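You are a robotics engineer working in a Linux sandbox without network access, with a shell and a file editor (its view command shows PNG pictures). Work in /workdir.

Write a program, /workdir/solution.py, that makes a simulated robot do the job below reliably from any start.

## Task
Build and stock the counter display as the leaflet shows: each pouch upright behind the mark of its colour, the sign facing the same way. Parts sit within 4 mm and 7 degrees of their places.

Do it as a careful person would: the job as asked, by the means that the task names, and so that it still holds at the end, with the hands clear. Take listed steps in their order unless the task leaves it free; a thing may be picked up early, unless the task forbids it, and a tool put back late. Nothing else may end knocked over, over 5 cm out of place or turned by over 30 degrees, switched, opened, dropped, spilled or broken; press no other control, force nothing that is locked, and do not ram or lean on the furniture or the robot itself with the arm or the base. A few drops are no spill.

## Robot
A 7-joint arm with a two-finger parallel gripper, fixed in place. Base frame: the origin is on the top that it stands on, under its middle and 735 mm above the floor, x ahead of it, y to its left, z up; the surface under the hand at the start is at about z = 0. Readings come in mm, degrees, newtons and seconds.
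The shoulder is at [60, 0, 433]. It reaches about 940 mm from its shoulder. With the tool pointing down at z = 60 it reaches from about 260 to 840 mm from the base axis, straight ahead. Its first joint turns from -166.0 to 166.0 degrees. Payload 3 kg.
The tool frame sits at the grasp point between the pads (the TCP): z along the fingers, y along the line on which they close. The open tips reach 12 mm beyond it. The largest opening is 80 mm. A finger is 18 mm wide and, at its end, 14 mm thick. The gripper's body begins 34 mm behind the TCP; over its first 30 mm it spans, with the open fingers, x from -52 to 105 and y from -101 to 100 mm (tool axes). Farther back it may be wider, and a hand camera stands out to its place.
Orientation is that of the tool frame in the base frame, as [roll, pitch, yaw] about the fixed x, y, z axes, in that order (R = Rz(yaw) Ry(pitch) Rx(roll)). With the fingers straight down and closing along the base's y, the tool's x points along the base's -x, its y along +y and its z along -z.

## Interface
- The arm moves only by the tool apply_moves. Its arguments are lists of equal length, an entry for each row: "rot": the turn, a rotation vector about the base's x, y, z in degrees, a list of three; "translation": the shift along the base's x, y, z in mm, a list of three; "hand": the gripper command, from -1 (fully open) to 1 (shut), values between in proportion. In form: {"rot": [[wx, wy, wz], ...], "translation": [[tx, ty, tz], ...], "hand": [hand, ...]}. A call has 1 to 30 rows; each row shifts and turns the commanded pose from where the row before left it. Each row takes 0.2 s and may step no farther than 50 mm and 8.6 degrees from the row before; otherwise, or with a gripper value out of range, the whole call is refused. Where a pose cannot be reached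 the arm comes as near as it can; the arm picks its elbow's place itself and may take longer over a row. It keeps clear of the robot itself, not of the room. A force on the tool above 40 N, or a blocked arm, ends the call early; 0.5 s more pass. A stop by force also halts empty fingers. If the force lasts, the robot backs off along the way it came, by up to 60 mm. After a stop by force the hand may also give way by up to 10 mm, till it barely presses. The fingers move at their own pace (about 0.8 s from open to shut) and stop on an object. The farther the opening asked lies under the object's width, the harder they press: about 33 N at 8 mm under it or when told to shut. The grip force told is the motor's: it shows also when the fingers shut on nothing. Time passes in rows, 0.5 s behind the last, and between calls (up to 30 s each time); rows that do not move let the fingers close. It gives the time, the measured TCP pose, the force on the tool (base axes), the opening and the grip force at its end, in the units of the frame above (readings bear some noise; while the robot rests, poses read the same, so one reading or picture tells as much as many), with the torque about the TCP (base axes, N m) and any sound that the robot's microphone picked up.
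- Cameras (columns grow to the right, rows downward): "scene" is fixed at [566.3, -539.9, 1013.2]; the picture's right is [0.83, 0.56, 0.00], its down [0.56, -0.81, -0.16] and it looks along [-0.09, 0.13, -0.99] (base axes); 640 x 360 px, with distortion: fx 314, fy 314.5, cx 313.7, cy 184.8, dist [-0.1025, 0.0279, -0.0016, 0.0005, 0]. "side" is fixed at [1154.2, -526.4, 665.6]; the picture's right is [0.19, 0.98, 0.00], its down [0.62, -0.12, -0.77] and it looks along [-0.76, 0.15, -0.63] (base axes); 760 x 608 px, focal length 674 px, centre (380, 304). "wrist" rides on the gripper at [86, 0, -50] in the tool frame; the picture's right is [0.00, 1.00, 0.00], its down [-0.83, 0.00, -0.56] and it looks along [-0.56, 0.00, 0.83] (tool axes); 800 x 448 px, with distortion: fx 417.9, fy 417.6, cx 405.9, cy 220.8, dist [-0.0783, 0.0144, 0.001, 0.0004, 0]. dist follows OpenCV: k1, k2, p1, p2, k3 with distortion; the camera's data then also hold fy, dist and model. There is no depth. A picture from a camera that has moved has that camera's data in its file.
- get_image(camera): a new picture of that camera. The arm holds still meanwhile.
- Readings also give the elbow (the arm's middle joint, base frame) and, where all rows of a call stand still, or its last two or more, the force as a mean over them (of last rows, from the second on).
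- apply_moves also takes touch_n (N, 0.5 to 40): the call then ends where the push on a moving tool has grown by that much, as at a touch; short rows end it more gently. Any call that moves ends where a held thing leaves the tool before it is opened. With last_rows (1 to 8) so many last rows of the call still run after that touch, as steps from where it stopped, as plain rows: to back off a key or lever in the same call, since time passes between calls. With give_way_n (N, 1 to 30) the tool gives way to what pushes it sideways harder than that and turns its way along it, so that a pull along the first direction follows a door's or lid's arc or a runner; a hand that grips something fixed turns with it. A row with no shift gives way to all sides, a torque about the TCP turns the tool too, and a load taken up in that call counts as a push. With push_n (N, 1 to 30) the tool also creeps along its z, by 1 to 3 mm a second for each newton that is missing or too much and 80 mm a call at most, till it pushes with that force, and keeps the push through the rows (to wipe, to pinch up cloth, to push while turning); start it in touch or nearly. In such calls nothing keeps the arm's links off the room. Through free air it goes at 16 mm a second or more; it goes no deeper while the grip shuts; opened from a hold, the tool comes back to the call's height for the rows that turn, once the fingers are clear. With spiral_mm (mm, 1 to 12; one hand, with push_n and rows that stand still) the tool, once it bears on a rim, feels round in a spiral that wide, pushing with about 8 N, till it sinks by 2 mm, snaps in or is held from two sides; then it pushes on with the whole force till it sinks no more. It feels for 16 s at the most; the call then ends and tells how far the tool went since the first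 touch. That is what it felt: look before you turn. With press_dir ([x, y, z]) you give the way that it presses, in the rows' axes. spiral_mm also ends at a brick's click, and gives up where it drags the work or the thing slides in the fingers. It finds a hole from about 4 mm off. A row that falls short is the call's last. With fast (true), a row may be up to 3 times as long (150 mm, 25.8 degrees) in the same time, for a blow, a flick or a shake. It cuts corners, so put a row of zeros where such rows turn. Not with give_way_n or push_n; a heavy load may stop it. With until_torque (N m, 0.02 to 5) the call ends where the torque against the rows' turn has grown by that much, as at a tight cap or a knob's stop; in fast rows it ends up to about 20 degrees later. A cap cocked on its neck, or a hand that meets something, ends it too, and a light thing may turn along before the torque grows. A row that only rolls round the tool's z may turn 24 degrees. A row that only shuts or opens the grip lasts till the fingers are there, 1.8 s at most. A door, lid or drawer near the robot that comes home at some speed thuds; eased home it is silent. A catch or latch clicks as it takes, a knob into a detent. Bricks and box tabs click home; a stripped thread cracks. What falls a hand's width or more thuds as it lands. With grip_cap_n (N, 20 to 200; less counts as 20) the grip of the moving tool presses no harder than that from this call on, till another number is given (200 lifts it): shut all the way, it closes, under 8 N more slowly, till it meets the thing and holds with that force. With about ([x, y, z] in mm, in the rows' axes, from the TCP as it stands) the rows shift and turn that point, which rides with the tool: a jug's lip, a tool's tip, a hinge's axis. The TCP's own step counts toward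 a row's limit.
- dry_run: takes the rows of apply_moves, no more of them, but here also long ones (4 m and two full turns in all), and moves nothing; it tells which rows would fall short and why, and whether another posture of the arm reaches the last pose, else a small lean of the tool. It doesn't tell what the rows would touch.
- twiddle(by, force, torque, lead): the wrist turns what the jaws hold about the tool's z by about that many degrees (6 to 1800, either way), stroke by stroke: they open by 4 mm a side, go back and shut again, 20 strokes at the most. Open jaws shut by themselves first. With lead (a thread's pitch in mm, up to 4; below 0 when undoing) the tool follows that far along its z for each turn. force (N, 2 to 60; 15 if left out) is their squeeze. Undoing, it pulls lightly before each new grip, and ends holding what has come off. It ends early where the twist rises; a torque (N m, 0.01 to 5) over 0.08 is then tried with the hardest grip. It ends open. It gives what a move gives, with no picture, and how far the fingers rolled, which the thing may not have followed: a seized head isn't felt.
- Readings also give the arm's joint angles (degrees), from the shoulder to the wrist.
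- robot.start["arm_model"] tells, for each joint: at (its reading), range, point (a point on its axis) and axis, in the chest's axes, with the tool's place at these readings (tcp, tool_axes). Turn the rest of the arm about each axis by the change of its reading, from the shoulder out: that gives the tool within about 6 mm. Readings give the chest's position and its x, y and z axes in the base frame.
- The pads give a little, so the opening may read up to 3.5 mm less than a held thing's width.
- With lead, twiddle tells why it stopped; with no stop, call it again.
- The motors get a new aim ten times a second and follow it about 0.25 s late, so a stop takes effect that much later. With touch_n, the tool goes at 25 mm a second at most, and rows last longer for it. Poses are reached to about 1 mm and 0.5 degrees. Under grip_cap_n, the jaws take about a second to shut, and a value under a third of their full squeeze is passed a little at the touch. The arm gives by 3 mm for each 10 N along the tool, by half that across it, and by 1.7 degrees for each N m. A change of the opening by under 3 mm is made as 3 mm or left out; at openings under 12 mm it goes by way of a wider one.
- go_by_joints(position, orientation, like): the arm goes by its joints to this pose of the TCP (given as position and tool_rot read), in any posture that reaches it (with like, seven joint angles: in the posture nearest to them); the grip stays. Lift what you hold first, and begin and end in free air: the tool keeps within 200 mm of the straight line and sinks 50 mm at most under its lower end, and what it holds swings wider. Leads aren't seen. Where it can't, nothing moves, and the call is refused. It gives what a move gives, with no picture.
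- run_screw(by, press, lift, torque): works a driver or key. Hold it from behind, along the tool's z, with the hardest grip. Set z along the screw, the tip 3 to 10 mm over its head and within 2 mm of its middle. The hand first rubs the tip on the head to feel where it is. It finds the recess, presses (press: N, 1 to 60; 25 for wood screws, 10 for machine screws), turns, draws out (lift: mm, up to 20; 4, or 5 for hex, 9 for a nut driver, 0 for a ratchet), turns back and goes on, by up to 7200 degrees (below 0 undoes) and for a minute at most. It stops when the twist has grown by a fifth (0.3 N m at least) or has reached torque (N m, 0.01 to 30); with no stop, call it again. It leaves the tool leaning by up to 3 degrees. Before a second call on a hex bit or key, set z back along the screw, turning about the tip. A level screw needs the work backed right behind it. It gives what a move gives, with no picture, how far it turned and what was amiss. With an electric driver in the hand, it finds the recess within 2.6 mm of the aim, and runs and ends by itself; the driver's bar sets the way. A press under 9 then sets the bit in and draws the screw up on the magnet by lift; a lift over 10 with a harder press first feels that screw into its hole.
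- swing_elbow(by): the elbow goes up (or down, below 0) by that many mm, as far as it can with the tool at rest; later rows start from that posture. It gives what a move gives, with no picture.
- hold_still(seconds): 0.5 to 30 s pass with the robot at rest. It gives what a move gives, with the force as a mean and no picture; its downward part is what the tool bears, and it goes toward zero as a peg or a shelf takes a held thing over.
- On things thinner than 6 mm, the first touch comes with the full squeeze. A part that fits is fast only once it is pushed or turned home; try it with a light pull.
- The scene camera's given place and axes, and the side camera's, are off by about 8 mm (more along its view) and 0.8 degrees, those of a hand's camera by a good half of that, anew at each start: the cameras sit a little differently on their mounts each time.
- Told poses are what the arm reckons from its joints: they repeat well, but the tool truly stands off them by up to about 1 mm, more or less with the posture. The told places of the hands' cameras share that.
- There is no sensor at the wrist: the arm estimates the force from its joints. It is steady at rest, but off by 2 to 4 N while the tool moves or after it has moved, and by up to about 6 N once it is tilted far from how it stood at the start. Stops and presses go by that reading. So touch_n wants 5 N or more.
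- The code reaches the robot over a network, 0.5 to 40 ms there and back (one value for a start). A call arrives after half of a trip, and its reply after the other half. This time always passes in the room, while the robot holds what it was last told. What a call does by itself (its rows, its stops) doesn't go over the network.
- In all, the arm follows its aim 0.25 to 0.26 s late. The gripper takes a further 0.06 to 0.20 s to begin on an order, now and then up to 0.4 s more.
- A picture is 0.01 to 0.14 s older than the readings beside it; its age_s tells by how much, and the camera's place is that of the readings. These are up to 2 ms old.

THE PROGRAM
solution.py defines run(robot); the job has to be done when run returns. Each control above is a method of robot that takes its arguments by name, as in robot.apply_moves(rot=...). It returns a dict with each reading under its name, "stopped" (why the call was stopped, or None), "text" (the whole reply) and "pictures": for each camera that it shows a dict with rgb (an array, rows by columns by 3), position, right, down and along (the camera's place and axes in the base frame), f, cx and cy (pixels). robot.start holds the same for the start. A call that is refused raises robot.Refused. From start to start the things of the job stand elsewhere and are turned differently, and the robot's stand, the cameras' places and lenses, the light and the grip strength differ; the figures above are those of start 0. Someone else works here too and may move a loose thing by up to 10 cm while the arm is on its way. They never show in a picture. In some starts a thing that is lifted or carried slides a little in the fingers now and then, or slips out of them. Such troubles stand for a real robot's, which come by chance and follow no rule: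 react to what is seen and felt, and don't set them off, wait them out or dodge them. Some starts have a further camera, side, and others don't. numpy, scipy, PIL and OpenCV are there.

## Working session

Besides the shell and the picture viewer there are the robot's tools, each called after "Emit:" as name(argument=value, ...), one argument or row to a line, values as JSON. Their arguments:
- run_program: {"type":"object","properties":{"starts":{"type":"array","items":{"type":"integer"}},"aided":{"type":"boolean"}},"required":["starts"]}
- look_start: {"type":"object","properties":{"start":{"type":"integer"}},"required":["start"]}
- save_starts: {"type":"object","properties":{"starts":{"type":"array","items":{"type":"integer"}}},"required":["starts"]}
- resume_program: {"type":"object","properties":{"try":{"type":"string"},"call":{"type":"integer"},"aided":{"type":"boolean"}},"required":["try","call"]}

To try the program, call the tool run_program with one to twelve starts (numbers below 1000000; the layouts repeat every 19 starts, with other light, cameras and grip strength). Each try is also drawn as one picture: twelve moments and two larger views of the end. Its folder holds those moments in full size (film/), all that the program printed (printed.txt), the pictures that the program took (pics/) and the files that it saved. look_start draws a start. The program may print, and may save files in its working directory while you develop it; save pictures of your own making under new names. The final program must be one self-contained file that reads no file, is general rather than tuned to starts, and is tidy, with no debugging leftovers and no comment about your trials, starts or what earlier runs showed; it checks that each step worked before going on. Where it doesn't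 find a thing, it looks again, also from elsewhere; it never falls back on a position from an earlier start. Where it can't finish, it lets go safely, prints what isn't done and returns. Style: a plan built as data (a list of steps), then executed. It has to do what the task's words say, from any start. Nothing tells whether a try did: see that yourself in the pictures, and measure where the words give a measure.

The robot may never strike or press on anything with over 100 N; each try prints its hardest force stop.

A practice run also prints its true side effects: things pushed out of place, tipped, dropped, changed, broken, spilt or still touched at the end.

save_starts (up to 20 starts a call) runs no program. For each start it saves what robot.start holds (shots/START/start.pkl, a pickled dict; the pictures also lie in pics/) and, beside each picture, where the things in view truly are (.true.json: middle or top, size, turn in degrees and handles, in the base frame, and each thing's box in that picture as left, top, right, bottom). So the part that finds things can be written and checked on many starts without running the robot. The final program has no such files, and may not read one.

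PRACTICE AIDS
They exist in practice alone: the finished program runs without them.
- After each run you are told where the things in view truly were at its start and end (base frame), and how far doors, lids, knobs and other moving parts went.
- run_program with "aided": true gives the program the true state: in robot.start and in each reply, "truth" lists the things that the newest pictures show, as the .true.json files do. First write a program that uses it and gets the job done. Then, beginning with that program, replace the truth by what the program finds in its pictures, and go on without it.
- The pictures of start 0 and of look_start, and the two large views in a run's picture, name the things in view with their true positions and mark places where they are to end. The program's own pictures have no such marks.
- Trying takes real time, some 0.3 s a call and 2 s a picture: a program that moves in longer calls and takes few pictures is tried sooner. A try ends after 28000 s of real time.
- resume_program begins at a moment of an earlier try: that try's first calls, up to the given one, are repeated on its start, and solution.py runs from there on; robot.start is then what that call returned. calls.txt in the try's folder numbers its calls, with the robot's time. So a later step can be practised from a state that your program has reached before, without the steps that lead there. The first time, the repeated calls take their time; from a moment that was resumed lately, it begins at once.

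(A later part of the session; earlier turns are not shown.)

```bash
cd /workdir; cat src/25_kinds.py src/50_finding.py src/55_astray.py
```

```text
# ---------------------------------------------------------------- the kit and the plan

@dataclass(frozen=True, eq=False)
class Kind:
    name: str
    shape: Shape
    patches: tuple = ()         # level cuts (x, y, half length, half width, z) in which its colour shows
    colourings: tuple = ()      # the colours that those patches may have
    floor: float = 6.0          # the height at which it stands at first
    sure: float = 0.68          # the share of its edges that proves it to be there
    holds: tuple = ()           # places (x, y) on its upper edge where it may be held, the best first
    depth: float = 0.0          # how far under that edge the fingertips may go
    heading: float = 0.0        # of the hand, in the part's frame, for pads flat on its faces
    thickness: float = 5.5      # the opening when it is held there
    ajar: float = 13.0          # the opening with which the fingers go round it
    reversible: bool = False    # it may go in either way round
    hops: tuple = ()            # offsets (x, y) for each try at putting it in; a side's also hold its splay
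    slack: float = 10.0         # it counts as home if it stops no farther over its seat
    play: tuple = (1.5, 1.5, 1.5, 1.5, 1, 1)    # the doubt of its pose once it is let go there
    spans: tuple = ()           # where it may be pinched if it has fallen: (x, y, z, axis, width)
    stances: tuple = ()         # how it may be set down: (cost, turn about x, turn about y)

    @property
    def axes(self):
        """A pose in its middle, with x along it."""
        return shift(*self.shape.middle) @ spin(z=self.heading)

    def proved(self, fit, allowance=0.0):
        return fit.support > self.sure - allowance and fit.ends > 0.75 * self.sure - allowance / 2


def both_ways(*places, y=0):
    return ((0, y), *[(sign * x, y) for x in places for sign in (1, -1)])


def plain(*colours):
    return tuple((colour,) * 3 for colour in colours)


def board_spans(height):
    return tuple((x, 0, height / 2, axis, width) for axis, width in ((2, height), (1, 6))
                 for x in (0, 35, -35, 70, -70, 104, -104))


NUDGES = ((0, 0), (0, 0), (2.5, 0.8), (-2.5, -0.8), (2.5, -0.8), (-2.5, 0.8), (6, 0), (-6, 0), (11, 0), (-11, 0))
BOARD_STANCES = ((0, 0, 0), (3, 0, 90), (3, 0, -90), (FLAT, 90, 0), (FLAT, -90, 0))
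BASE = Kind('base', base_shape(), tuple((x, -55, 25, 7, 24.6) for x in MARK_X), tuple(permutations(FLAVOURS)),
            floor=0.0)
SIDE = Kind('side', side_shape(), ((0, 0, 3, 51, 30), (0, 21, 3, 30, 75), (0, 40, 3, 12, 125)), plain('card'),
            holds=tuple((0, y) for y in (42, 34, 24, 12, 4)), depth=34, heading=90, slack=6,
            hops=((0, 2.3, 0.9), (0, 2.3, 0.9), (0.35, 3, 1.2), (-0.35, 2.3, 0.9), (0, 3, 1.2)),
            spans=((0, 42, 150, 1, 22), (0, -46, 28, 2, 56),
                   *[(0, y, z, 0, 6) for y, z in ((42, 140), (44, 85), (44, 10), (0, 10), (-44, 20), (2, 85))]),
            stances=((0, 0, 0), (3, -90, 0), (FLAT, 0, 90), (FLAT, 0, -90)))
STEP = Kind('step block', step_shape(), ((0, 0, 89, 17, 46), (0, 16, 89, 3, 60)), plain('blue'),
            holds=both_ways(12, 24, 32, 38, y=16), depth=12, slack=5,
            hops=((0, 0), (0, 0), (-0.1, 0), (0, 0.8), (-0.1, -0.8), (0, 1.5), (0, -1.5)),
            spans=tuple((x, *span) for x in (0, 35, -35, 70, -70) for span in (
                (-10, 24, 2, 48), (16, 30.9, 2, 61.8), (0, 10, 1, 37.6), (0, 38, 1, 37.6))),
            stances=BOARD_STANCES)
RAIL = Kind('rail', board_shape(36), ((0, 0, 108, 3, 34), (0, 0, 108, 3, 24)), plain('pink'),
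            holds=both_ways(8, 16, 24, 34), depth=24, reversible=True, hops=NUDGES,
            spans=board_spans(36), stances=BOARD_STANCES)
SIGN = Kind('sign', board_shape(68), ((0, 0, 108, 3, 66), (0, 0, 108, 3, 54)), plain('yellow'),
            holds=both_ways(8, 16, 24), depth=30, hops=NUDGES, spans=board_spans(68), stances=BOARD_STANCES)
POUCH = Kind('pouch', pouch_shape(), ((0, 0, 21, 3, 76), (0, 0, 21, 7, 64)), plain(*FLAVOURS), sure=0.38,
             holds=both_ways(6, 12), depth=11, thickness=1.1, ajar=9, reversible=True,
             play=(2.5, 1.5, 0.8, 0.4, 0.4, 1),
             hops=((0, 0), (0, 0), (0, 1.5), (0, -1.5), (2, 0), (-2, 0), (0, 2.5), (0, -2.5)),
             spans=((0, 0, 54, 0, 55), (0, 0, 44, 0, 55), (0, 0, 25, 0, 55), (0, 0, 46, 1, 21), (0, 0, 20, 1, 21)),
             stances=((0, 0, 0), (0.5, 8, 0), (0.5, -8, 0), (5, 0, 90), (5, 0, -90), (FLAT, 90, 0), (FLAT, -90, 0)))
LEAFLET = Kind('leaflet', leaflet_shape(9), floor=0.0)
MARK = Kind('mark', Shape([box((-28, 28), (-66.5, -45), (0, 25))]))
PARTS = (SIGN, RAIL, SIDE, POUCH, STEP)
SHUTS_IN = {RAIL: (SIDE, STEP), POUCH: (RAIL,)}
STANCES = (spin(), spin(y=90), spin(y=-90), spin(x=90), spin(x=-90), spin(x=180))


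@dataclass(frozen=True)
class Step:
    name: str
    kind: Kind
    seat: tuple         # the middle of the part's foot, in the base's frame
    entry: float        # the height over the seat at which the part first comes between others
    mark: int = None    # the colour mark that a pouch stands behind
    berth: float = 0.0  # how far it keeps along x from its neighbour on the way in
    drops: range = range(1)     # how far over its seat it may be let go


def row_of_pouches(row, y, z, drops):
    return [Step(f'{row} {place} pouch', POUCH, (MARK_X[mark], y, z), 92, mark, 2 * (mark - 1), drops)
            for mark, place in ((1, 'middle'), (0, 'left'), (2, 'right'))]


PLAN = [
    Step('left side', SIDE, (-SIDE_X, 0, 10), 14),
    Step('right side', SIDE, (SIDE_X, 0, 10), 14),
    Step('step block', STEP, (0, 8, 16), 126),
    Step('front rail', RAIL, (0, -40, 30), 36),
    Step('middle rail', RAIL, (0, -8, 70), 36),
    Step('back rail', RAIL, (0, 24, 105.2), 36),
    *row_of_pouches('back', 8.3, 64, drops=range(1)),
    *row_of_pouches('front', -24.3, 24, drops=range(15)),
    Step('sign', SIGN, (0, 40, 142), 36),
]


@dataclass(eq=False)
class Thing:
    kind: Kind
    pose: np.ndarray
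    colours: tuple = None
    step: Step = None       # the step that has put it into the display
    seated: bool = None     # whether it sits there as it should; None till that is seen
    astray: bool = False    # it does not stand upright on its tray
    gone: bool = False      # it is known to have left this pose

    @property
    def shape(self):
        return self.kind.shape

    @property
    def middle(self):
        return apply(self.pose, self.shape.middle)

    def showing(self, colour):
        """What there is of a colour on it, as a list of things."""
        if self.kind is BASE and colour in FLAVOURS:
            return [Thing(MARK, self.pose @ shift(x=MARK_X[self.colours.index(colour)]))]
        return [self] * (self.kind is LEAFLET or colour == ('card' if self.kind is BASE else self.colours[0]))

    def depths_in(self, other):
        """How deep each point of its skin lies inside another thing."""
        return -other.shape.distance(apply(inv(other.pose) @ self.pose, self.shape.skin))

    def overlaps(self, other):
        return (self.depths_in(other) > -2).mean() > 0.08

    def pierces(self, other):
        if self.kind is other.kind and math.dist(self.middle, other.middle) < 1.4 * self.shape.half.min():
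            return True
        limit = 0.3 if self.kind is other.kind is POUCH else 0.04
        return other.kind is not LEAFLET and (self.depths_in(other) > 2.5).mean() > limit


# ---------------------------------------------------------------- finding things by their colours

@lru_cache(maxsize=None)
def stencils(patch, cell):
    """For each turn, weights on the grid that add up a patch and take away a ring round it."""
    x, y, length, width, _ = patch
    reach = cell * math.ceil((math.hypot(abs(x) + length, abs(y) + width) + 16) / cell)
    cells = np.arange(-reach, reach + 1, cell)
    grid = np.stack(np.meshgrid(cells, cells, [0.0]), -1)[:, :, 0]
    result = []
    for yaw in range(0, 360, cell):
        local = apply(spin(z=-yaw), grid)
        outside = np.maximum(np.abs(local[..., 0] - x) - length, np.abs(local[..., 1] - y) - width)
        core, ring = np.clip(0.5 - outside / cell, 0, 1), np.clip(2 - np.abs(outside - 10) / cell, 0, 1)
        result.append((core / core.sum() - ring / ring.sum()).astype(np.float32))
    return result


def plane_grid(centre, radius, cell, height=0.0):
    cells = np.arange(-radius, radius + 1, cell)
    return np.stack(np.meshgrid(cells + centre[0], cells + centre[1], [height]), -1)[:, :, 0]


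def coloured(views, colour, grid, others=()):
    """For each view, how well each point of a grid shows a colour (0 if it is hidden), and whether it is in sight."""
    seen = np.array([view.open_to(grid.reshape(-1, 3), None, others).reshape(grid.shape[:2]) for view in views])
    return np.array([sample(view.likeness(colour), view.project(grid)).clip(0) for view in views]) * seen, seen


def guesses(views, kind, centre, radius, cell, others=()):
    """Upright things whose coloured patches show at the same place in all the views: (score, thing), best first."""
    grid = plane_grid(centre, radius, cell, kind.floor)

    @lru_cache(maxsize=None)
    def response(patch, colour):
        values, seen = coloured(views, colour, grid + (0, 0, patch[4]), others)
        witnesses = seen.sum(0)
        plane = np.exp((np.log(values + 0.08) * seen).sum(0) / witnesses.clip(1)) * (witnesses >= min(2, len(views)))
        return np.array([cv2.filter2D(plane.astype(np.float32), -1, stencil) for stencil in stencils(patch, cell)])

    found = []
    for colours in kind.colourings:
        scores = np.mean([response(patch, colour) for patch, colour in zip(kind.patches, colours)], 0)
        scores = scores[:180 // cell] if kind.reversible else scores
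        for _ in range(10):
            turn, row, column = np.unravel_index(scores.argmax(), scores.shape)
            if scores[turn, row, column] < 0.15:
                break
            place = shift(*grid[row, column]) @ spin(z=cell * turn)
            found.append((scores[turn, row, column], Thing(kind, place, colours)))
            near = (turn + np.arange(-60 // cell, 60 // cell + 1)) % len(scores)
            spot = np.abs(apply(inv(place), grid)[..., :2] - kind.shape.middle[:2]) < kind.shape.half[:2] + 12
            scores[(near[:, None], *np.nonzero(spot.all(2)))] = 0
    return sorted(found, key=lambda guess: -guess[0])


def facing(views, sign, others):
    """The sign's pose with its print on its front, or None if neither face shows enough."""
    votes = []
    for view in views:
        slant = unit(view.eye[:3, 3] - sign.middle) @ sign.pose[:3, 1]
        points = apply(sign.pose, box(np.arange(-90, 90, 1.5), (math.copysign(3, slant),), np.arange(38, 60, 1.5)))
        points = points[view.open_to(points, None, others)]
        if abs(slant) > 0.18 and len(points) > 1000:
            red, green, _ = sample(view.smooth, view.project(points)[None])[0].clip(0).T + 8
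            printed = np.ptp(np.percentile(np.log(green / red), (10, 90))) > 0.12
            votes.append(-slant if printed else slant)
    return sign.pose @ spin(z=0 if sum(votes) > 0 else 180) if votes else None


def identify(views, kind, centre, known, wanted):
    """The standing parts of a kind, other than the known ones, whose colours and edges the views show."""
    fits = []
    inside = [(score, guess) for score, guess in guesses(views, kind, centre, 300, 3, known)
              if math.dist(guess.middle, centre) < 250]
    for score, guess in inside[:wanted + 12]:
        if not any(guess.overlaps(other) for other in known):
            fit = fit_edges(views, kind.shape, guess.pose, (4, 4, 0.6, 0.3, 0.3, 3), known, kind.axes)
            if fit.good(kind.sure - 0.1):
                fits.append((fit.support + fit.ends + score, replace(guess, pose=fit.pose)))
    found = []
    for _, thing in sorted(fits, key=lambda fit: -fit[0]):
        if len(found) < wanted and not any(thing.overlaps(other) for other in known + found):
            found.append(thing)
    return found


def leaflet_in(views, centre, known):
    """The leaflet faces the work: printed paper in nearly all views, with the counter showing round its foot."""
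    @lru_cache(maxsize=None)
    def shown(colour, height, quantile):
        values, seen = coloured(views, colour, plane_grid(centre, 700, 10, height))
        rank = np.rint((seen.sum(0) - 1).clip(0) * quantile).astype(int)
        return np.where(seen.any(0), np.take_along_axis(np.sort(values + 2 * ~seen, 0), rank[None], 0)[0], 0.1)

    across = np.linspace(-200, 200, 21)
    tests = [('counter', 0, 0.85, box(across, (-14,), (0,)))]
    tests += [('counter', 0, 0.85, box((x, 1.08 * x), (-5, 10, 25), (0,))) for x in (-222, 222)]
    tests += [('paper', z, 0.3, box(across, (0.7 * z,), (0,))) for z in (6, 45, 90)]
    tests += [('pink', z, 0.6, box(across, (0.7 * z,), (0,))) for z in (45, 125)]
    bearings, distances, turns = box(np.arange(0, 360, 2.5), range(130, 400, 10), range(-39, 40, 3)).T
    poses = shift(*centre[:2]) @ nudges(5, bearings) @ nudges(1, distances) @ nudges(5, turns)
    scores = 0
    for *test, points in tests:
        columns, rows = np.rint((apply(poses, points) - centre)[..., :2] / 10 + 70).astype(int).T
        scores = scores + np.log(0.03 + shown(*test)[rows, columns].mean(0))
    fit = fit_edges(views, leaflet_shape(0), poses[scores.argmax()], (20, 7, 0.5, 0.5, 0.5, 3), known, np.eye(4))
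    return Thing(LEAFLET, fit.pose) if scores.max() > -7.5 and fit.good(0.45) else None


def next_lead(hints, visited):
    """The place most worth a look, from hints (worth, place) and the places looked at already."""
    worth, places = (np.array(column, float) for column in zip(*hints))
    for place in visited:
        worth *= 1 - 0.8 * np.exp(-(np.linalg.norm((places - place)[:, :2], axis=1) / 150) ** 2)
    near = np.linalg.norm(places - places[worth.argmax()], axis=1) < 200
    return np.average(places[near], axis=0, weights=worth[near] ** 3)


def ring(centre, radius):
    return [centre + apply(spin(z=angle), (radius, 0, 0)) for angle in range(0, 360, 60)]


def counter_edges(view, centre, inside):
    """The counter's edges, as frames whose x points out: long straight steps in colour beyond all inside points."""
    image, offsets, lines = np.log(view.smooth.clip(0) + 8), np.arange(25, 450, 3), []
    for angle in range(360):
        frame = shift(*centre[:2]) @ spin(z=angle)
        frame = frame @ shift(x=apply(inv(frame), inside)[:, 0].max())
        points = apply(frame, box(offsets, range(-300, 301, 20), (0,))).reshape(len(offsets), -1, 3)
        shades = sample(image, view.project(points))
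        low, high = np.quantile(shades[3:] - shades[:-3], (0.3, 0.7), axis=1)
        steps = np.linalg.norm(low.clip(min=0) + high.clip(max=0), axis=1)
        lines.append((steps.max(), angle, frame @ shift(x=offsets[np.argmax(steps > 0.35 * steps.max())])))
    return [frame for step, angle, frame in lines
            if step > 0.06 and step == max(other for other, near, _ in lines if abs(wrap(near - angle)) < 45)]


def counter_tint(views, base):
    """The colour of the counter's top, from just round the base."""
    sides = outline([(-130, -80, 0), (-130, 80, 0), (130, 80, 0), (130, -80, 0)])
    points = apply(base.pose, np.vstack([np.linspace(*side, 25) for side in sides]))
    tints = [sample(view.tint, view.project(points)[None])[0, view.open_to(points, None, [base])] for view in views]
    return np.median(np.vstack(tints), axis=0)


# ---------------------------------------------------------------- finding parts that have fallen

@lru_cache(maxsize=None)
def facets(kind):
    """Points all over what is coloured of a part, the normals there, and the likeness from which each counts.

    A pouch's label weighs most; its contents are pale.
    """
    corners = np.vstack([kind.shape.points, box((-21, 21), (-6, 6), (5,))]) if kind is POUCH else kind.shape.hull
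    hull = ConvexHull(corners)
    triangles = corners[hull.simplices]
    areas = np.linalg.norm(np.cross(triangles[:, 1] - triangles[:, 0], triangles[:, 2] - triangles[:, 0]), axis=1)
    chosen = np.searchsorted(np.cumsum(areas) / areas.sum(), (np.arange(160) + 0.5) / 160)
    points = (np.random.default_rng(0).dirichlet(np.ones(3), len(chosen))[:, :, None] * triangles[chosen]).sum(1)
    normals = hull.equations[chosen, :3]
    if kind is not POUCH:
        return points, normals, 0.35
    label = (points[:, 2] > 61) & (np.abs(normals[:, 1]) > 0.7)
    return points, normals * np.where(label, 2.5, 0.7)[:, None], np.where(label, 0.5, 0.14)


def distinct(kind, poses, count):
    """The first poses that put a part elsewhere than those before them."""
    marks = apply(poses, kind.shape.middle + box(*zip(-kind.shape.half, kind.shape.half)))
    chosen, left = [], np.ones(len(poses), bool)
    while left.any() and len(chosen) < count:
        chosen.append(left.argmax())
        left &= np.linalg.norm(marks[:, :, None] - marks[chosen[-1]], axis=3).min(2).mean(1) > 9
    return poses[chosen]


def patches(view, colour, width):
    """The likeness to a colour, with lettering filled in and without what is more than so many pixels across."""
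    likeness = np.maximum(view.likeness(colour), 0.25 * view.likeness(colour, 0.75))
    likeness = cv2.morphologyEx(likeness, cv2.MORPH_CLOSE, np.ones((5, 5)))
    coarse = cv2.morphologyEx(cv2.resize(likeness, None, fx=0.25, fy=0.25), cv2.MORPH_CLOSE, np.ones((3, 3)))
    disc = cv2.getStructuringElement(cv2.MORPH_ELLIPSE, (round(width / 4),) * 2)
    broad = cv2.dilate(cv2.morphologyEx(coarse, cv2.MORPH_OPEN, disc, borderValue=0), np.ones((5, 5)))
    return cv2.GaussianBlur(likeness * (cv2.resize(broad, view.size) < 0.4), (0, 0), 1.5)


class Evidence:
    """Where the views show a part's colour that no known thing accounts for."""

    def __init__(self, views, kind, colour, centre, known):
        self.kind, self.centre, self.known = kind, centre, known
        self.random, self.layers = np.random.default_rng(0), []
        for view in views:
            alike = np.isfinite(view.depths([part for thing in known for part in thing.showing(colour)]))
            caps = np.where(cv2.dilate(alike.astype(np.uint8), np.ones((7, 7))), 0.2, 1.0)
            width = 3 * np.median(kind.shape.half) * view.focal[0] / (math.dist(view.eye[:3, 3], centre) - 40)
            self.layers.append((view, patches(view, colour, width), caps, view.depths(known)))

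    def at(self, points, level):
        """For each view, from 1 where a point is twice as like that colour as level to -1 where it is not at all."""
        for view, likeness, caps, depths in self.layers:
            pixels = view.project(points)
            cells = tuple(np.moveaxis(np.clip(np.rint(pixels), 0, view.size - 1).astype(int), -1, 0)[::-1])
            shown = view.contains(pixels) & ((points - view.eye[:3, 3]) @ view.eye[:3, 2] < depths[cells] + 5)
            yield view, np.where(shown, np.minimum(likeness[cells] / level - 1, caps[cells]), -0.1)

    def sunk(self, poses):
        return -apply(poses, self.kind.shape.hull)[..., 2].min(1).clip(max=0)

    def score(self, poses):
        """How much of that colour the part covers in each pose, less what else it covers."""
        points, normals, levels = facets(self.kind)
        points, total = apply(poses, points), 0
        for view, gains in self.at(points, levels):
            sights = view.eye[:3, 3] - points.mean(1)
            sights = np.einsum('nij,ni->nj', poses[:, :3, :3], sights / np.linalg.norm(sights, axis=1, keepdims=True))
            total = total + (gains * (sights @ normals.T).clip(0)).mean(1)
        return 4 * total / len(self.layers) - 0.03 * self.sunk(poses)

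    def scatter(self, seeds, count=9000):
        """Poses near those in which a part may rest, each with some point of it on a seed; the best first."""
        random = self.random
        poses = nudge(random.normal(size=(count, 6)) * (0, 0, 0, 15, 15, 0)) @ nudges(5, random.uniform(0, 360, count))
        poses = poses @ random.choice(STANCES, count)
        anchors = np.einsum('nij,nj->ni', poses[:, :3, :3], random.choice(facets(self.kind)[0], count))
        poses[:, :3, 3] = random.choice(seeds, count) - anchors
        poses[:, 2, 3] += self.sunk(poses)
        return poses[np.argsort(-self.score(poses))]

    def improve(self, poses, sizes):
        """Lets each pose climb by random steps of these sizes; the best first."""
        middle, rows = shift(*self.kind.shape.middle), np.arange(len(poses))
        for size in sizes:
            shape = (len(poses), 1500 // len(poses), 6)
            steps = size * self.random.normal(size=shape) * self.random.uniform(0, 1.2, shape)
            steps[:, 0] = 0
            trials = poses[:, None] @ middle @ nudge(steps.reshape(-1, 6)).reshape(*shape[:2], 4, 4) @ inv(middle)
            poses = trials[rows, self.score(trials.reshape(-1, 4, 4)).reshape(shape[:2]).argmax(1)]
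        return poses[np.argsort(-self.score(poses))]

    def possible(self, place):
        return not any(Thing(self.kind, place).pierces(other) for other in self.known)

    def search(self, radius, barred=()):
        """The likeliest poses near the centre but off some places, the best first."""
        grid = box(*[np.arange(x - radius, x + radius + 1, 8) for x in self.centre[:2]], np.arange(4, 200, 8))
        seeds = grid[np.mean([gains for _, gains in self.at(grid, np.min(facets(self.kind)[2]))], 0) > 0.25]
        for place in barred:
            seeds = seeds[np.linalg.norm(seeds - place, axis=1) > 70]
        if len(seeds) < 5:
            return np.zeros((0, 4, 4))
        poses = self.improve(distinct(self.kind, self.scatter(seeds), 50), (10, 8, 6))
        poses = self.improve(distinct(self.kind, poses, 14), (5, 4, 3))
        return poses[self.score(poses) > 0.02]


def find_astray(views, kind, colour, centre, radius, known):
    """The fit of a part at any height and tilt, from its colour and its edges, or None."""
    evidence = Evidence(views, kind, colour, centre, known)
    poses = evidence.search(radius)
    if not len(poses):
        return None
    lengthwise = shift(*kind.shape.middle) @ spin(y=90 * (kind.shape.half.argmax() == 2))
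    poses = np.array([place @ lengthwise @ spin(z=end) @ spin(x=roll) @ inv(lengthwise)
                      for place in distinct(kind, poses, 3) for end in (0, 180) for roll in range(0, 360, 90)])
    poses = evidence.improve(poses, (7, 5, 4, 3, 2, 1.5))
    scores, fits = evidence.score(poses), []
    if scores[0] < 0.1:
        return None
    starts = poses[scores > 0.6 * scores[0]][:10]
    for doubt in (4, 8, 12, 6):
        for place in starts:
            fit = fit_edges(views, kind.shape, place, (doubt,) * 3 + (2 + doubt / 2,) * 3, known)
            fit = fit_edges(views, kind.shape, fit.pose, ADRIFT, known)
            if not (fit.ample() and evidence.possible(fit.pose)):
                fit.support = 0.0
            fits.append((fit.support + 0.2 * evidence.score(fit.pose[None])[0] / scores[0], fit))
        leaders = [fit for _, fit in sorted(fits, key=lambda fit: -fit[0])[:3]]
        if leaders[0].support > 0.8:
            break
        starts = [*poses[:3], *[fit.pose for fit in leaders], *[laid(kind, fit.pose) for fit in leaders]]
    return leaders[0] if leaders[0].support > kind.sure + 0.04 else None
```

```bash
cd /workdir; sed -n 1,360p src/60_job.py
```

```text
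# ---------------------------------------------------------------- getting about and looking

ALL_ROUND = np.arange(0, 360, 30)
ASKANCE = np.array([60, -60, 90, -90, 120, -120, 30, -30])


def heading_of(tool):
    return yaw_of(tool @ spin(z=90)) - 90


class Workplace:
    """What is known to stand about and to be in the hand, and the moves and looks that rest on that."""

    def __init__(self, robot):
        self.arm = Arm(robot)
        self.planner = Planner(self.arm.kinematics)
        self.things = []        # the base, the leaflet and all known parts but the held one
        self.base = None
        self.held = None
        self.grasp = None       # how the held part was taken, or where it last slid to
        self.grip = None        # the tool in the frame of the held part, as last seen
        self.grip_seen = False  # whether the last picture showed that

    def others(self, thing):
        return [other for other in self.things if other is not thing]

    def built(self):
        return [thing for thing in self.things if thing.step]

    def loose(self):
        return [thing for thing in self.things if thing.kind in PARTS and not thing.step]

    def hand(self):
        return Hand(self.grasp.width if self.held else self.arm.asked_opening, self.held, self.grip)

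    def move(self, *goals, **options):
        stopped = self.arm.glide(*goals, **options)
        if stopped:
            raise Trouble(f'a move was stopped: {stopped}')

    def rise(self, height=CRUISE):
        path = self.planner.climb(self.arm.aim, self.arm.joints, self.hand(), cloud_of(self.things), height)
        self.move(*[tool for tool, _ in path[1:]])

    def travel(self, goal):
        """To a pose in free air: straight if that is easy, else up, over by the joints, and down."""
        arm, hand, cloud = self.arm, self.hand(), cloud_of(self.things)
        if self.planner.straight(arm.aim, goal, arm.joints, hand, cloud):
            return self.move(goal)
        joints, strain = arm.kinematics.solve([goal])
        if np.isinf(strain[0]):
            raise Trouble('a pose is out of reach')
        steady = self.held and (self.grasp.seat is not None or self.grip_seen or self.held.kind is POUCH)
        low = steady and any(thing.kind is LEAFLET for thing in self.things)
        up, down = self.planner.arch((arm.aim, arm.joints), (goal, joints[0]), hand, cloud, CARRY if low else CRUISE)
        self.move(*[tool for tool, _ in up[1:]])
        stopped = arm.swing(*down[0])
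        if stopped:
            raise Trouble(f'a swing was stopped: {stopped}')
        self.move(*[tool for tool, _ in down[1:]])

    def look(self):
        view = self.arm.look()
        if self.held:
            self.measure_grip(view)
            view.carried = [replace(self.held, pose=view.tool @ inv(self.grip))]
        return view

    def look_at(self, target, distance, headings=ALL_ROUND, count=1, over=0):
        camera = self.arm.told_mount @ spin(x=7, y=22 if self.held else 0)
        tools = self.planner.vantages(target, distance, headings, camera, self.hand(), cloud_of(self.things),
                                      count, over)
        bearing = self.arm.kinematics.bearing(target)
        views = []
        for tool in sorted(tools, key=lambda tool: wrap(bearing - heading_of(tool) + 45)):
            self.travel(tool)
            views.append(self.look())
        return views

    def fit(self, thing, views, doubt=STILL):
        """Fits a thing that is not in the hand; the doubt's x runs along it."""
        place = thing.pose if thing.step or thing.astray else levelled(thing.pose, thing.kind.floor)
        return fit_edges(views, thing.shape, place, doubt, self.others(thing), thing.kind.axes)

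    def holds(self):
        return 0.4 * self.grasp.width < self.arm.opening < self.grasp.width + (7 if self.held.astray else 3)

    def measure_grip(self, view):
        """Where the held part sits between the pads: as it was taken, or slid and swung down by its weight.

        Of a pouch, only a sideways offset or a large change can be told, and nothing while its body is squeezed.
        """
        kind, taken = self.held.kind, self.grasp.grip
        if not self.holds():
            raise Trouble(f'the {kind.name} has left the hand')
        if kind is POUCH and self.grasp.seat is None:
            return
        place = view.tool @ inv(taken)
        hanging = taken @ shift(z=5) @ spin(y=math.degrees(math.atan2(*-view.tool[2, [0, 2]])))
        fit = firm = fit_edges([view], kind.shape, place, FIRM, self.things, taken)
        for doubt in (SLID, SWUNG, TWISTED)[:2 + (self.grasp.seat is None)] if firm.support < 1.1 * kind.sure else ():
            loose = fit_edges([view], kind.shape, place, doubt, self.things, hanging)
            if loose.support > fit.support + (0.15 if kind is POUCH else 0.09) and loose.count > 0.6 * firm.count:
                fit = loose
        self.grip_seen, grip = fit.good(0.42, 15), inv(fit.pose) @ view.tool
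        if self.grip_seen and kind is POUCH and np.linalg.norm(gap(taken, grip)) < 11:
            self.grip = taken @ shift(y=0.7 * difference(taken, grip)[1])
        elif self.grip_seen:
            self.grip, self.grasp = grip, self.grasp if fit is firm else replace(self.grasp, grip=grip)

    def measure_display(self, views):
        """Corrects the display's pose, and the views' by it.  Where little of the base shows, its parts must."""
        fit = self.fit(self.base, views)
        if fit.good(0.65):
            self.move_display(fit.pose)
            for view in views if len(views) > 1 else ():
                own = self.fit(self.base, [view], REGISTERED)
                view.eye = self.base.pose @ inv(own.pose) @ view.eye if own.good() else view.eye
            return
        fits = [fit] + [self.fit(part, views) for part in self.built() if part.kind is not POUCH]
        if sum(fit.count * (0.55 - fit.support) for fit in fits) > 8:
            raise Trouble('the display is not where it was')

    def move_display(self, place):
        change = place @ inv(self.base.pose)
        for thing in [self.base] + self.built():
            thing.pose = change @ thing.pose


class Scout(Workplace):
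    """Finds the base, the leaflet and the loose parts."""

    def __init__(self, robot):
        super().__init__(robot)
        self.calibrated = False
        self.views = []         # the pictures of the last survey
        self.former = []        # parts as they were last known, before they were to be found anew
        self.voids = []         # places where a part that was lowered met nothing
        self.refuted = {}       # for each flavour, the places where the last survey found no pouch behind its colour

    def scan(self, target, distance, headings=ALL_ROUND, count=1, over=CRUISE - 15):
        views = self.look_at(target, distance, headings, count, min(over, 200) if self.held else over)
        self.views += views
        return views

    def overview_hints(self, kinds):
        view = self.arm.overview()
        gaze = apply(view.eye, (0, 0, -view.eye[2, 3] / view.eye[2, 2]))
        found = [guess for kind in kinds for guess in guesses([view], kind, gaze, 510, 5)[:6]]
        return [(score, thing.middle) for score, thing in found] + [(0.1, place) for place in ring(gaze, 200)]

    def find_display(self):
        visited = []
        for _ in range(5):
            headings = ALL_ROUND
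            if self.base and not visited:
                lead = self.base.middle
                headings = yaw_of(self.base.pose) + 90 + np.array([0, 25, -25, 50, -50, 75, -75])
            else:
                lead = next_lead(self.overview_hints([BASE]), visited)
            visited.append(lead)
            views = self.scan(lead, 440, np.roll(headings, 4 * len(visited) - 4))
            if views and self.spot_display(views, lead) and self.pin_display():
                return
        raise Trouble('the base is not to be found')

    def spot_display(self, views, centre):
        kind = replace(BASE, colourings=(self.base.colours,)) if self.calibrated else BASE
        candidates = [guess for _, guess in guesses(views, kind, centre, 240, 4)[:4]] + [self.base] * self.calibrated
        fits = []
        for guess in candidates:
            parts = [replace(part, pose=guess.pose @ inv(self.base.pose) @ part.pose) for part in self.built()]
            fits.append((fit_edges(views, BASE.shape, guess.pose, ROUGH, parts), guess))
        fit, guess = max(fits, key=lambda fit: fit[0].support, default=(Fit(None), None))
        if not fit.good(0.52 if self.calibrated else 0.6, 60):
            return False
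        if self.base is None:
            self.base = guess
            self.things.append(guess)
        self.base.colours = guess.colours
        self.move_display(fit.pose)
        return True

    def pin_display(self):
        """Measures the base closely.  The first time, it also shows how the hand camera sits on its mount."""
        arm = self.arm
        if self.calibrated:
            fit = self.fit(self.base, self.scan(self.base.middle, 350, count=2, over=190), (3, 3, 0.6, 0.3, 0.3, 1))
            if fit.good(0.52):
                self.move_display(fit.pose)
            return fit.good(0.52)
        views = self.scan(self.base.middle, 310, count=6, over=190)
        mount, place, quality = calibrate(views, BASE.shape, self.base.pose, arm.mount)
        if len(views) > 2 and quality > 0.8:
            arm.mount, self.base.pose, self.calibrated = mount, place, True
            for view in self.views:
                view.eye = view.told @ mount
            arm.counter_tint = counter_tint(views, self.base)
            for view in self.views:
                view.counter_tint = arm.counter_tint
        return self.calibrated

    def colours_for(self, step):
        return step.kind.colourings[0] if step.mark is None else (self.base.colours[step.mark],) * 3

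    def suits(self, part, step):
        return part.kind is step.kind and part.colours == self.colours_for(step)

    def missing(self):
        """How many parts of each kind and colouring are not known."""
        return (Counter((step.kind, self.colours_for(step)) for step in PLAN)
                - Counter((thing.kind, thing.colours) for thing in self.things))

    def recall_parts(self):
        """Takes note of the parts that are still where they were last known."""
        unseen = [part for part in self.former[::-1] if not part.gone]
        while unseen:
            lead = next_lead([(1, part.middle) for part in unseen], [])
            near = [part for part in unseen if math.dist(part.middle, lead) < 200]
            unseen = [part for part in unseen if part not in near]
            views = self.scan(lead, 420, count=3)
            for part in near:
                others = self.things + [other for other in near if not part.overlaps(other)]
                place = part.pose if part.astray else levelled(part.pose, part.kind.floor)
                fit = fit_edges(views, part.shape, place, ADRIFT if part.astray else NUDGED, others, part.kind.axes)
                proved = part.kind.proved(fit, -0.06 * (part.kind is POUCH)) and fit.ample()
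                if proved and self.missing()[part.kind, part.colours]:
                    part.pose = fit.pose
                    if not any(part.overlaps(other) for other in self.things if other.kind is part.kind):
                        self.things.append(part)
                        self.former.remove(part)

    def find_parts(self):
        visited = []
        while self.missing() and len(visited) < 9:
            kinds = [kind for kind in PARTS if any(kind is wanted for wanted, _ in self.missing())]
            hints = [(0.7 if thing.astray else 1.0, thing.middle) for thing in self.former if thing.kind in kinds]
            if len(visited) > 3 or not hints:
                hunches = self.overview_hints(kind for kind in kinds if kind is not SIDE)
                hunches += [(0.35, thing.middle) for thing in self.loose()]
                hunches += [(0.2, place) for place in ring(self.base.middle, 280)]
                hints += [hunch for hunch in hunches if 140 < math.dist(hunch[1], self.base.middle) < 480]
                hints += [(0.3, self.base.middle)] * (len(visited) > 3)
            lead = next_lead(hints, visited)
            views = self.scan(lead, 420, ALL_ROUND + 15 * len(visited), count=3)
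            visited.append(lead)
            if views and not self.spot_standing(views, kinds, lead) and (self.former or len(visited) > 3):
                self.spot_fallen(views, kinds, lead)

    def admit(self, part, views):
        """Takes note of a part that has been found.  A sign must also show which way it faces."""
        if part.kind is SIGN:
            part.pose = facing(views, part, self.things)
        if part.pose is not None and self.missing()[part.kind, part.colours]:
            self.things.append(part)

    def spot_standing(self, views, kinds, centre):
        found = []
        for kind in kinds:
            count = sum(count for (wanted, _), count in self.missing().items() if wanted is kind)
            found += identify(views, kind, centre, self.things + found, count)
        for part in found:
            others = self.things + [other for other in found if other is not part]
            level = levelled(part.pose, part.kind.floor)
            fit, upended = (fit_edges(views, part.shape, place, STILL, others, part.kind.axes)
                            for place in (level, level @ shift(z=2 * part.shape.middle[2]) @ spin(x=180)))
            part.pose = fit.pose
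            if part.kind.proved(fit, -0.06) and fit.ample() and fit.support > upended.support - 0.02:
                self.admit(part, views)
        return any(part in self.things for part in found)

    def close_in(self, views, colour, centre):
        """The fit of a fallen pouch, or None.  It is told by its label, in a closer look where its colour shows."""
        evidence = Evidence(views, POUCH, colour, centre, self.things)
        for _ in range(3):
            places = list(filter(evidence.possible, evidence.search(280, self.refuted[colour])))
            if not places:
                return None
            middle = apply(places[0], POUCH.shape.middle)
            close = self.look_at(middle, 230, count=4, over=100)
            fit = close and find_astray(close, POUCH, colour, middle, 50, self.things)
            if fit:
                return fit
            self.refuted[colour].append(middle)
        return None

    def spot_fallen(self, views, kinds, centre):
        for kind, colours in sorted(self.missing().elements(), key=lambda wanted: kinds.index(wanted[0])):
            fit = (self.close_in(views, colours[0], centre) if kind is POUCH
                   else find_astray(views, kind, colours[0], centre, 280, self.things))
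            if fit:
                standing = tilt_of(fit.pose) < 4 and abs(fit.pose[2, 3] - kind.floor) < 2.5
                self.admit(Thing(kind, fit.pose, colours, astray=not standing), views)

    def find_leaflet(self):
        former = [thing for thing in self.things if thing.kind is LEAFLET]
        rest = [thing for thing in self.things if thing not in former]
        leaflet = leaflet_in(self.views, self.base.middle, rest)
        self.things = rest + ([leaflet] if leaflet else former)

    def forget(self, parts):
        self.former += parts
        self.things = [thing for thing in self.things if thing not in parts]

    def survey(self):
        """Finds all anew; with a part in the hand, only the display."""
        self.rise()
        if self.held:
            return self.find_display()
        self.views, self.refuted = [], defaultdict(list)
        self.find_display()
        self.forget(self.loose())
        self.recall_parts()
        self.find_parts()
        self.find_leaflet()
        self.former = self.former if self.missing() else []

    def ground(self):
        """Points on the counter, and how far each is from anything that was not seen to be bare counter."""
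        grid = plane_grid(self.base.middle, 520, 10)
        values, seen = coloured(self.views, 'counter', grid, self.things)
        bare = ((values > 0.2).sum(0) > 0.6 * seen.sum(0)) & (seen.sum(0) > 1)
        fixed = cloud_of([thing for thing in self.things if thing.kind not in PARTS])
        for edge in counter_edges(View(self.arm.robot.start['pictures']['scene']), self.base.middle, fixed):
            bare &= apply(inv(edge), grid)[..., 0] < -8
        for void in self.voids:
            bare &= np.linalg.norm((grid - void)[..., :2], axis=2) > 90
        for part in self.loose():
            skin = apply(part.pose, part.shape.skin)
            if skin[:, 2].min() < 3 and part.astray:
                bare |= cKDTree(skin[:, :2]).query(grid[..., :2])[0] < 10
        labels = cv2.connectedComponents(cv2.medianBlur(bare.astype(np.uint8), 3), connectivity=4)[1]
        counter = np.isin(labels, labels[np.linalg.norm(grid - self.base.middle, axis=2) < 150]) & (labels > 0)
        return grid.reshape(-1, 3), 10 * cv2.distanceTransform(counter.astype(np.uint8), cv2.DIST_L2, 3).ravel()


# ---------------------------------------------------------------- the job

class Job(Scout):
    def __init__(self, robot):
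        super().__init__(robot)
        self.tried = defaultdict(list)  # for each step, the grips with which it has been begun
        self.put_off = set()            # the steps for which no part could be taken
        self.misses = 0                 # how often in a row a part was not got
        self.troubled = None            # the part that was in the hand at the last setback
        self.reviewed = False           # whether the whole display has been checked since it last changed

    def select(self, parts, step):
        """One of the parts and the grasp for it, or None.  The back row gets the pouches that are harder to take."""
        options = [(part, self.planner.choose(part, step, self.base.pose, self.others(part), self.tried[step]))
                   for part in parts]
        sense = -1 if step.kind is POUCH and not self.tried[step] else 1
        return min((option for option in options if option[1]), key=lambda option: sense * option[1].cost, default=None)

    def fetch(self, step):
        """Takes a part for a step, a stray first.

        A stray that gives no hold waits till its neighbours have gone, if it is out of the way; else it is drawn clear.
```

```bash
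cd /workdir; sed -n 360,710p src/60_job.py
```

```text
        A stray that gives no hold waits till its neighbours have gone, if it is out of the way; else it is drawn clear.
        A standing part that gives no hold is treated as a stray from then on.
        """
        parts = [self.placed(step)] if self.placed(step) else [part for part in self.loose() if self.suits(part, step)]
        strays, standing = ([part for part in parts if part.astray == astray] for astray in (True, False))
        choice = self.select(strays, step)
        if not choice and all(math.dist(part.middle, self.base.middle) > 170 for part in strays):
            choice = self.select(standing, step)
            if not choice and step not in self.put_off:
                return self.put_off.add(step)
        for part in strays if not choice or self.misses > 1 else ():
            stroke = self.planner.drag(part, step, self.base.pose, self.others(part), self.ground())
            if stroke:
                return self.draw_clear(part, *stroke)
        choice = choice or self.select(standing, step)
        if choice:
            return self.take(*choice, step)
        for part in standing:
            part.astray = not part.step
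        raise Trouble(f'no {step.kind.name} can be taken' if parts else f'no {step.kind.name} is to be found')

    def draw_clear(self, part, start, end):
        arm, self.misses = self.arm, 0
        arm.grip(0)
        self.travel(shift(z=40) @ start)
        if arm.glide(shift(z=-8) @ start, pace=3, touch_n=TOUCH) and (arm.tool - start)[2, 3] < 8:
            arm.glide(shift(z=-1.5) @ arm.aim)
            arm.glide(shift(*(end - start)[:3, 3]) @ arm.aim, pace=5, touch_n=2 * TOUCH)
            part.pose = shift(*(arm.tool - start)[:2, 3]) @ part.pose
        self.move(shift(z=40) @ arm.aim, pace=10)
        self.survey()

    def locate(self, part, views, doubt):
        fit = self.fit(part, views, doubt)
        if doubt is ADRIFT:
            far = self.fit(replace(part, pose=self.fit(part, views, 4 * np.array(doubt)).pose), views, doubt)
            fit = far if far.support > fit.support + 0.05 else fit
        if not (fit.good(part.kind.sure - 0.12, 10) if doubt is ACROSS else part.kind.proved(fit, 0.08)):
            part.gone = True
            raise Trouble(f'the {part.kind.name} is not where it was')
        part.pose = fit.pose

    def take(self, part, grasp, step):
        arm = self.arm
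        if abs(arm.asked_opening - grasp.ajar) > 1:
            arm.grip(grasp.ajar)
        if not part.step:
            headings = ALL_ROUND if part.astray else heading_of(grasp.pick(part.pose)) + ASKANCE
            views, planned = self.look_at(part.middle, 150 + part.shape.radius, headings, 2 + part.astray), part.pose
            self.locate(part, views, ADRIFT if part.astray else STILL)
            if np.linalg.norm(gap(planned, part.pose)) > 8:
                return
        self.tried[step].append(grasp.grip)
        self.misses += 1
        self.travel(grasp.pick(part.pose, grasp.depth + 18))
        if grasp.seat is not None:
            self.locate(part, [self.look()], ACROSS)
        goal = grasp.pick(part.pose)
        self.move(grasp.pick(part.pose, grasp.depth + 4))
        if grasp.seat is None:
            arm.trim(grasp.pick(part.pose, grasp.depth + 4))
        stopped = arm.glide(goal, pace=4, touch_n=TOUCH)
        short = difference(arm.tool, goal)[2] if stopped else 0.0
        if short > grasp.spare + 1:
            self.move(grasp.pick(part.pose, grasp.depth + 18), pace=10)
            raise Trouble(f'the fingers met something at the {part.kind.name}')
        if not stopped and grasp.seat is not None:
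            arm.trim(goal)
        if any(grasp.lean):
            self.move(grasp.sway(part.pose) @ arm.aim, pace=3)
        arm.grip(0)
        self.things.remove(part)
        self.held, self.grasp = part, replace(grasp, grip=grasp.grip @ shift(z=-short))
        self.grip, part.step, part.seated = self.grasp.grip, None, None
        if not self.holds():
            raise Trouble(f'the fingers did not get the {part.kind.name}')
        self.move(shift(z=22) @ arm.aim, pace=5)
        self.look()
        self.misses = 0

    def release(self, opening, retreat):
        part, self.held = self.held, None
        self.things.append(part)
        self.arm.grip(opening)
        self.move(retreat, pace=10)

    def lower(self, floor):
        """Lowers the held part till it bears, which is to be with the tool at about some height, and lets it go."""
        arm, part, touched = self.arm, self.held, np.inf
        for beyond in (16, 24, 32, 40):
            stopped = arm.glide(shift(z=floor - beyond - arm.tool[2, 3]) @ arm.aim, pace=1.5, touch_n=TOUCH)
            if stopped and (arm.tool[2, 3] < floor + 3.5 or arm.tool[2, 3] > touched - 2):
                break
            touched = arm.tool[2, 3] if stopped else np.inf
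        if not stopped:
            self.voids.append(arm.tool[:3, 3])
            self.move(shift(z=80) @ arm.aim, pace=10)
            raise Trouble(f'the {part.kind.name} finds no footing')
        part.pose, part.astray = arm.tool @ inv(self.grip), True
        self.move(shift(z=1.5) @ arm.aim)
        part.pose = grounded(part.kind, laid(part.kind, part.pose))
        self.release(self.grasp.ajar, arm.aim @ shift(z=-50))

    def set_down(self, step):
        """Stands the held part on bare counter, where it can be taken anew."""
        self.rise(CARRY)
        self.look()
        ground = self.ground()
        place = self.planner.park(self.held, self.grip, self.grasp.ajar, step, self.base.pose, self.things, ground)
        if place is None:
            raise Trouble(f'there is no room to set the {self.held.kind.name} down')
        self.travel(shift(z=35) @ place @ self.grip)
        self.look()
        self.move(shift(z=10) @ place @ self.grip, pace=8)
        self.arm.trim(shift(z=10) @ place @ self.grip)
        self.lower((place @ self.grip)[2, 3])

    def sink(self):
        self.lower(self.arm.tool[2, 3] - self.hand().lowest(self.arm.tool))

    def tool_for(self, place):
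        """The tool's pose with the held part at a pose in the base's frame."""
        return self.base.pose @ place @ self.grip

    def height_over(self, place):
        return (self.arm.tool - self.tool_for(place))[2, 3]

    def sight(self):
        """Measures the held part and the display in one picture.  Returns the part's pose in the base's frame."""
        view = self.look()
        if not self.grip_seen and self.held.kind is not POUCH:
            raise Trouble(f'the {self.held.kind.name} is not in the hand as it was')
        self.measure_display([view])
        return inv(self.base.pose) @ view.tool @ inv(self.grip)

    def feel(self, *places, touch=TOUCH):
        """Moves the held part slowly through poses in the base's frame.  False if it meets something."""
        lag = self.arm.aim @ inv(self.arm.tool)
        return not self.arm.glide(*[lag @ self.tool_for(place) for place in places], pace=2, touch_n=touch)

    def hover(self, place, lead, keen=(0, 0, 0)):
        self.move(self.tool_for(place), pace=6)
        self.arm.trim(self.tool_for(place), apply(inv(self.grip), lead), self.base.pose[:3, :3] @ keen)

    def slot_in(self, seat, entry, hop):
        """A side has next to no play, so its back corner goes in first and is drawn to the slot's end.

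        The slot's inner wall has a gap, so the front is splayed toward the outer wall, which guides it.
        """
        corner, (aside, beyond, splay) = shift(y=53), hop

        def tilted(y, z, tilt=0, splay=0):
            turn = spin(x=-tilt, z=np.sign(seat[0, 3]) * splay)
            return shift(aside, y, entry + z) @ seat @ corner @ turn @ inv(corner)

        self.hover(tilted(-2.5, 1.5, 5, splay), corner[:3, 3], keen=(1, 0, 0))
        if self.feel(tilted(-2.5, -4.5, 5, splay)) or self.height_over(tilted(-2.5, -2.5, 5)) < 0:
            self.feel(tilted(beyond, -4.5, 4, splay), tilted(beyond + 0.3, -4.5, 1, splay / 2), tilted(0.8, -7),
                      tilted(0.3, -entry - 2), touch=TOUCH + 2)

    def tip_in(self, seat, entry, hop):
        """The step block's ends don't show while it is held, so one goes in well short and makes room for the other."""
        end = math.copysign(1, hop[0])
        corner = (90.3 * end, 0, 0)

        def tilted(x, z, tilt):
            return shift(x * end, 0, entry + z) @ seat @ shift(*corner) @ spin(y=tilt * end) @ inv(shift(*corner))

        self.hover(tilted(-6, 3, 4), corner)
        self.feel(tilted(-6, -7, 4), tilted(2.5, -7, 4), tilted(2.5, -7, 0), tilted(0, -10, 0))

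    def set_in(self, step, seat, height, hop):
        """Straight down.  No notch guides a pouch, so it is lined up once more while it still hangs free."""
        x, y = hop[0] + step.berth * (height > 0.9 * step.entry), hop[1]
        self.hover(shift(x, y, height) @ seat, (0, 0, 0))
        end = shift(*np.clip(hop, -1, 1), 3 if step.kind is POUCH else -1.5) @ seat
        free = self.feel(*[shift(x, y, height - 13) @ seat] * int(height > 17), end)
        over = self.height_over(seat) + (0 if free else 3)
        if step.kind is POUCH and over < step.kind.slack + 2:
            self.arm.trim(self.tool_for(shift(z=over) @ seat), apply(inv(self.grip), POUCH.shape.middle))
            self.feel(shift(z=-0.7) @ seat)

    def seat(self, step):
        """Puts the held part into its seat and lets it go."""
        part = self.held
        options = self.planner.seatable([replace(self.grasp, grip=self.grip)], step, self.base.pose,
                                        cloud_of(self.things), least=0.3)
        if not options:
            raise Trouble(f'the {part.kind.name} cannot be seated as it is held')
        grasp = min(options, key=lambda option: option.cost)
        aside = shift(y=-85) if step.kind is STEP else shift(x=step.berth)
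        self.travel(self.tool_for(aside @ shift(z=CARRY - step.seat[2]) @ grasp.seat))
        self.sight()
        self.move(self.tool_for(aside @ shift(z=step.entry + 9) @ grasp.seat), pace=20)
        self.sight()
        height = step.entry + 4
        for hop in step.kind.hops:
            if gap(self.grip, grasp.grip)[1] > 9:
                raise Trouble(f'the {part.kind.name} has turned in the hand')
            if step.kind is SIDE:
                self.slot_in(grasp.seat, step.entry, hop)
            elif step.kind is STEP and height > step.entry:
                self.tip_in(grasp.seat, step.entry, hop)
            else:
                self.set_in(step, grasp.seat, height, hop)
            place = self.sight()
            short = np.abs(apply(place, part.shape.corners) - apply(grasp.seat, part.shape.corners))[:, 2].max()
            if short < step.kind.slack:
                part.pose = levelled(self.base.pose @ place, self.base.pose[2, 3] + step.seat[2])
                part.step, part.astray, self.reviewed = step, False, False
                return self.release(step.kind.ajar, shift(z=step.kind.depth + 12) @ self.arm.aim)
            height = step.entry + 3 if step.kind is SIDE else short + 6
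            self.move(shift(z=max(0, grasp.seat[2, 3] + height - place[2, 3])) @ self.arm.aim, pace=6)
        raise Trouble(f'the {step.name} will not go in')

    def sits(self, part, step, tolerance):
        turned = part.kind.reversible and abs(yaw_of(inv(self.base.pose) @ part.pose)) > 90
        goal, middle = self.base.pose @ shift(*step.seat) @ spin(z=180 * turned), shift(*part.shape.middle)
        x, y, z, *turn = difference(goal @ middle, part.pose @ middle)
        return bool(math.hypot(x, y) < tolerance and abs(z) < 3 and np.linalg.norm(turn) < 5.5)

    def judge(self, part, views, tolerance, width=1.0):
        """Measures a part in the display."""
        fit = fit_edges(views, part.shape, part.pose, width * np.array(part.kind.play), self.others(part))
        part.seated = None
        if fit.count > 15 and part.kind.proved(fit, 0.1):
            part.pose = fit.pose
            part.seated = self.sits(part, part.step, tolerance)

    def inspect(self, part, tolerance):
        """Checks that a part sits as it should, with a second, fuller look if it seems not to."""
        headings, views = heading_of(self.arm.aim) + ASKANCE, []
        for width in (1.0, 2.5):
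            views += self.look_at(part.middle, 270, ALL_ROUND if views else headings, count=2 + bool(views))
            self.measure_display(views)
            self.judge(part, views, tolerance, width)
            if part.seated:
                return
        if part.seated is None:
            step, part.step, part.astray = part.step, None, True
            self.forget([part])
            raise Trouble(f'the {step.name} is not to be seen in its place')
        print(f'Setback: the {part.step.name} does not sit as it should')

    def review(self):
        """Checks the display, all but what later parts have shut in; what is in doubt counts as not done."""
        views = self.look_at(apply(self.base.pose, (0, 0, 80)), 330, count=3)
        self.measure_display(views)
        shut_in = {kind for part in self.built() for kind in SHUTS_IN.get(part.kind, ())}
        for part in self.built():
            if part.seated and part.kind not in shut_in:
                self.judge(part, views, 3.5)
                part.seated = part.seated or None
        self.reviewed = True

    def placed(self, step):
        return next((part for part in self.built() if part.step is step), None)

    def perform(self, step):
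        """Takes a step one stage on: a stray is stood up, any other part is seated and checked."""
        if not self.held and (not self.placed(step) or self.placed(step).seated is False):
            self.fetch(step)
        if self.held:
            (self.set_down if self.grasp.seat is None else self.seat)(step)
        if self.placed(step):
            self.inspect(self.placed(step), 2.7 if len(self.tried[step]) < 2 else 3.5)

    def check_hand(self):
        """Opens a hand that has lost its part, and notes where that was."""
        if self.held and not self.holds():
            part, self.held, self.reviewed = self.held, None, False
            part.pose = shift(*self.arm.tool[:2, 3]) @ inv(shift(*part.shape.middle))
            part.astray = part.gone = True
            self.former.append(part)
            self.arm.grip(self.grasp.ajar)

    def recover(self, step):
        """Looks all over anew.  A stray found in its seat is no stray.  A part that gives trouble twice is set down."""
        self.check_hand()
        twice, self.troubled = self.held and self.held is self.troubled, self.held
        self.survey()
        for part, place in product(self.loose(), PLAN):
            if self.suits(part, place) and not self.placed(place) and self.sits(part, place, 3.5):
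                part.step, part.seated, part.astray = place, True, False
        if twice:
            self.set_down(step)
        if self.built() and not self.held and not self.reviewed:
            self.review()

    def undone(self):
        return [step for step in PLAN if not any(part.step is step and part.seated for part in self.things)]

    def next_step(self):
        """The first step that is not done, but the order within a row of pouches is free."""
        first, *rest = self.undone() or PLAN[-1:]
        row = [step for step in rest if step.kind is POUCH and step.seat[1:] == first.seat[1:]]
        return min([first] + row, key=lambda step: step in self.put_off)

    def note_setback(self, trouble):
        print(f'Setback: {trouble}')
        self.arm.aim = self.arm.tool

    def work(self):
        """Goes through the plan.  After a setback of any sort, all is looked over before the work goes on."""
        stages, unsure = Counter(), True
        while self.undone() or not self.reviewed:
            step = self.next_step()
            stages[step] += 1
            if stages[step] > 22:
                return
            try:
                if unsure:
                    self.recover(step)
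                elif self.undone():
                    self.perform(step)
                else:
                    self.review()
                unsure = False
            except Exception as trouble:
                self.note_setback(trouble)
                unsure = True

    def withdraw(self):
        """Leaves the hand empty and clear of all.  A part that can't be set down is lowered where it is."""
        for let_go in (lambda: self.set_down(self.next_step()), self.sink, None):
            try:
                self.check_hand()
                if self.held and let_go:
                    let_go()
                self.rise()
                return
            except Exception as trouble:
                self.note_setback(trouble)

    def run(self):
        self.work()
        self.withdraw()
        undone = ', '.join(step.name for step in self.undone())
        print(f'Not done: {undone}' if undone else 'The display is done.')


def run(robot):
    Job(robot).run()
```

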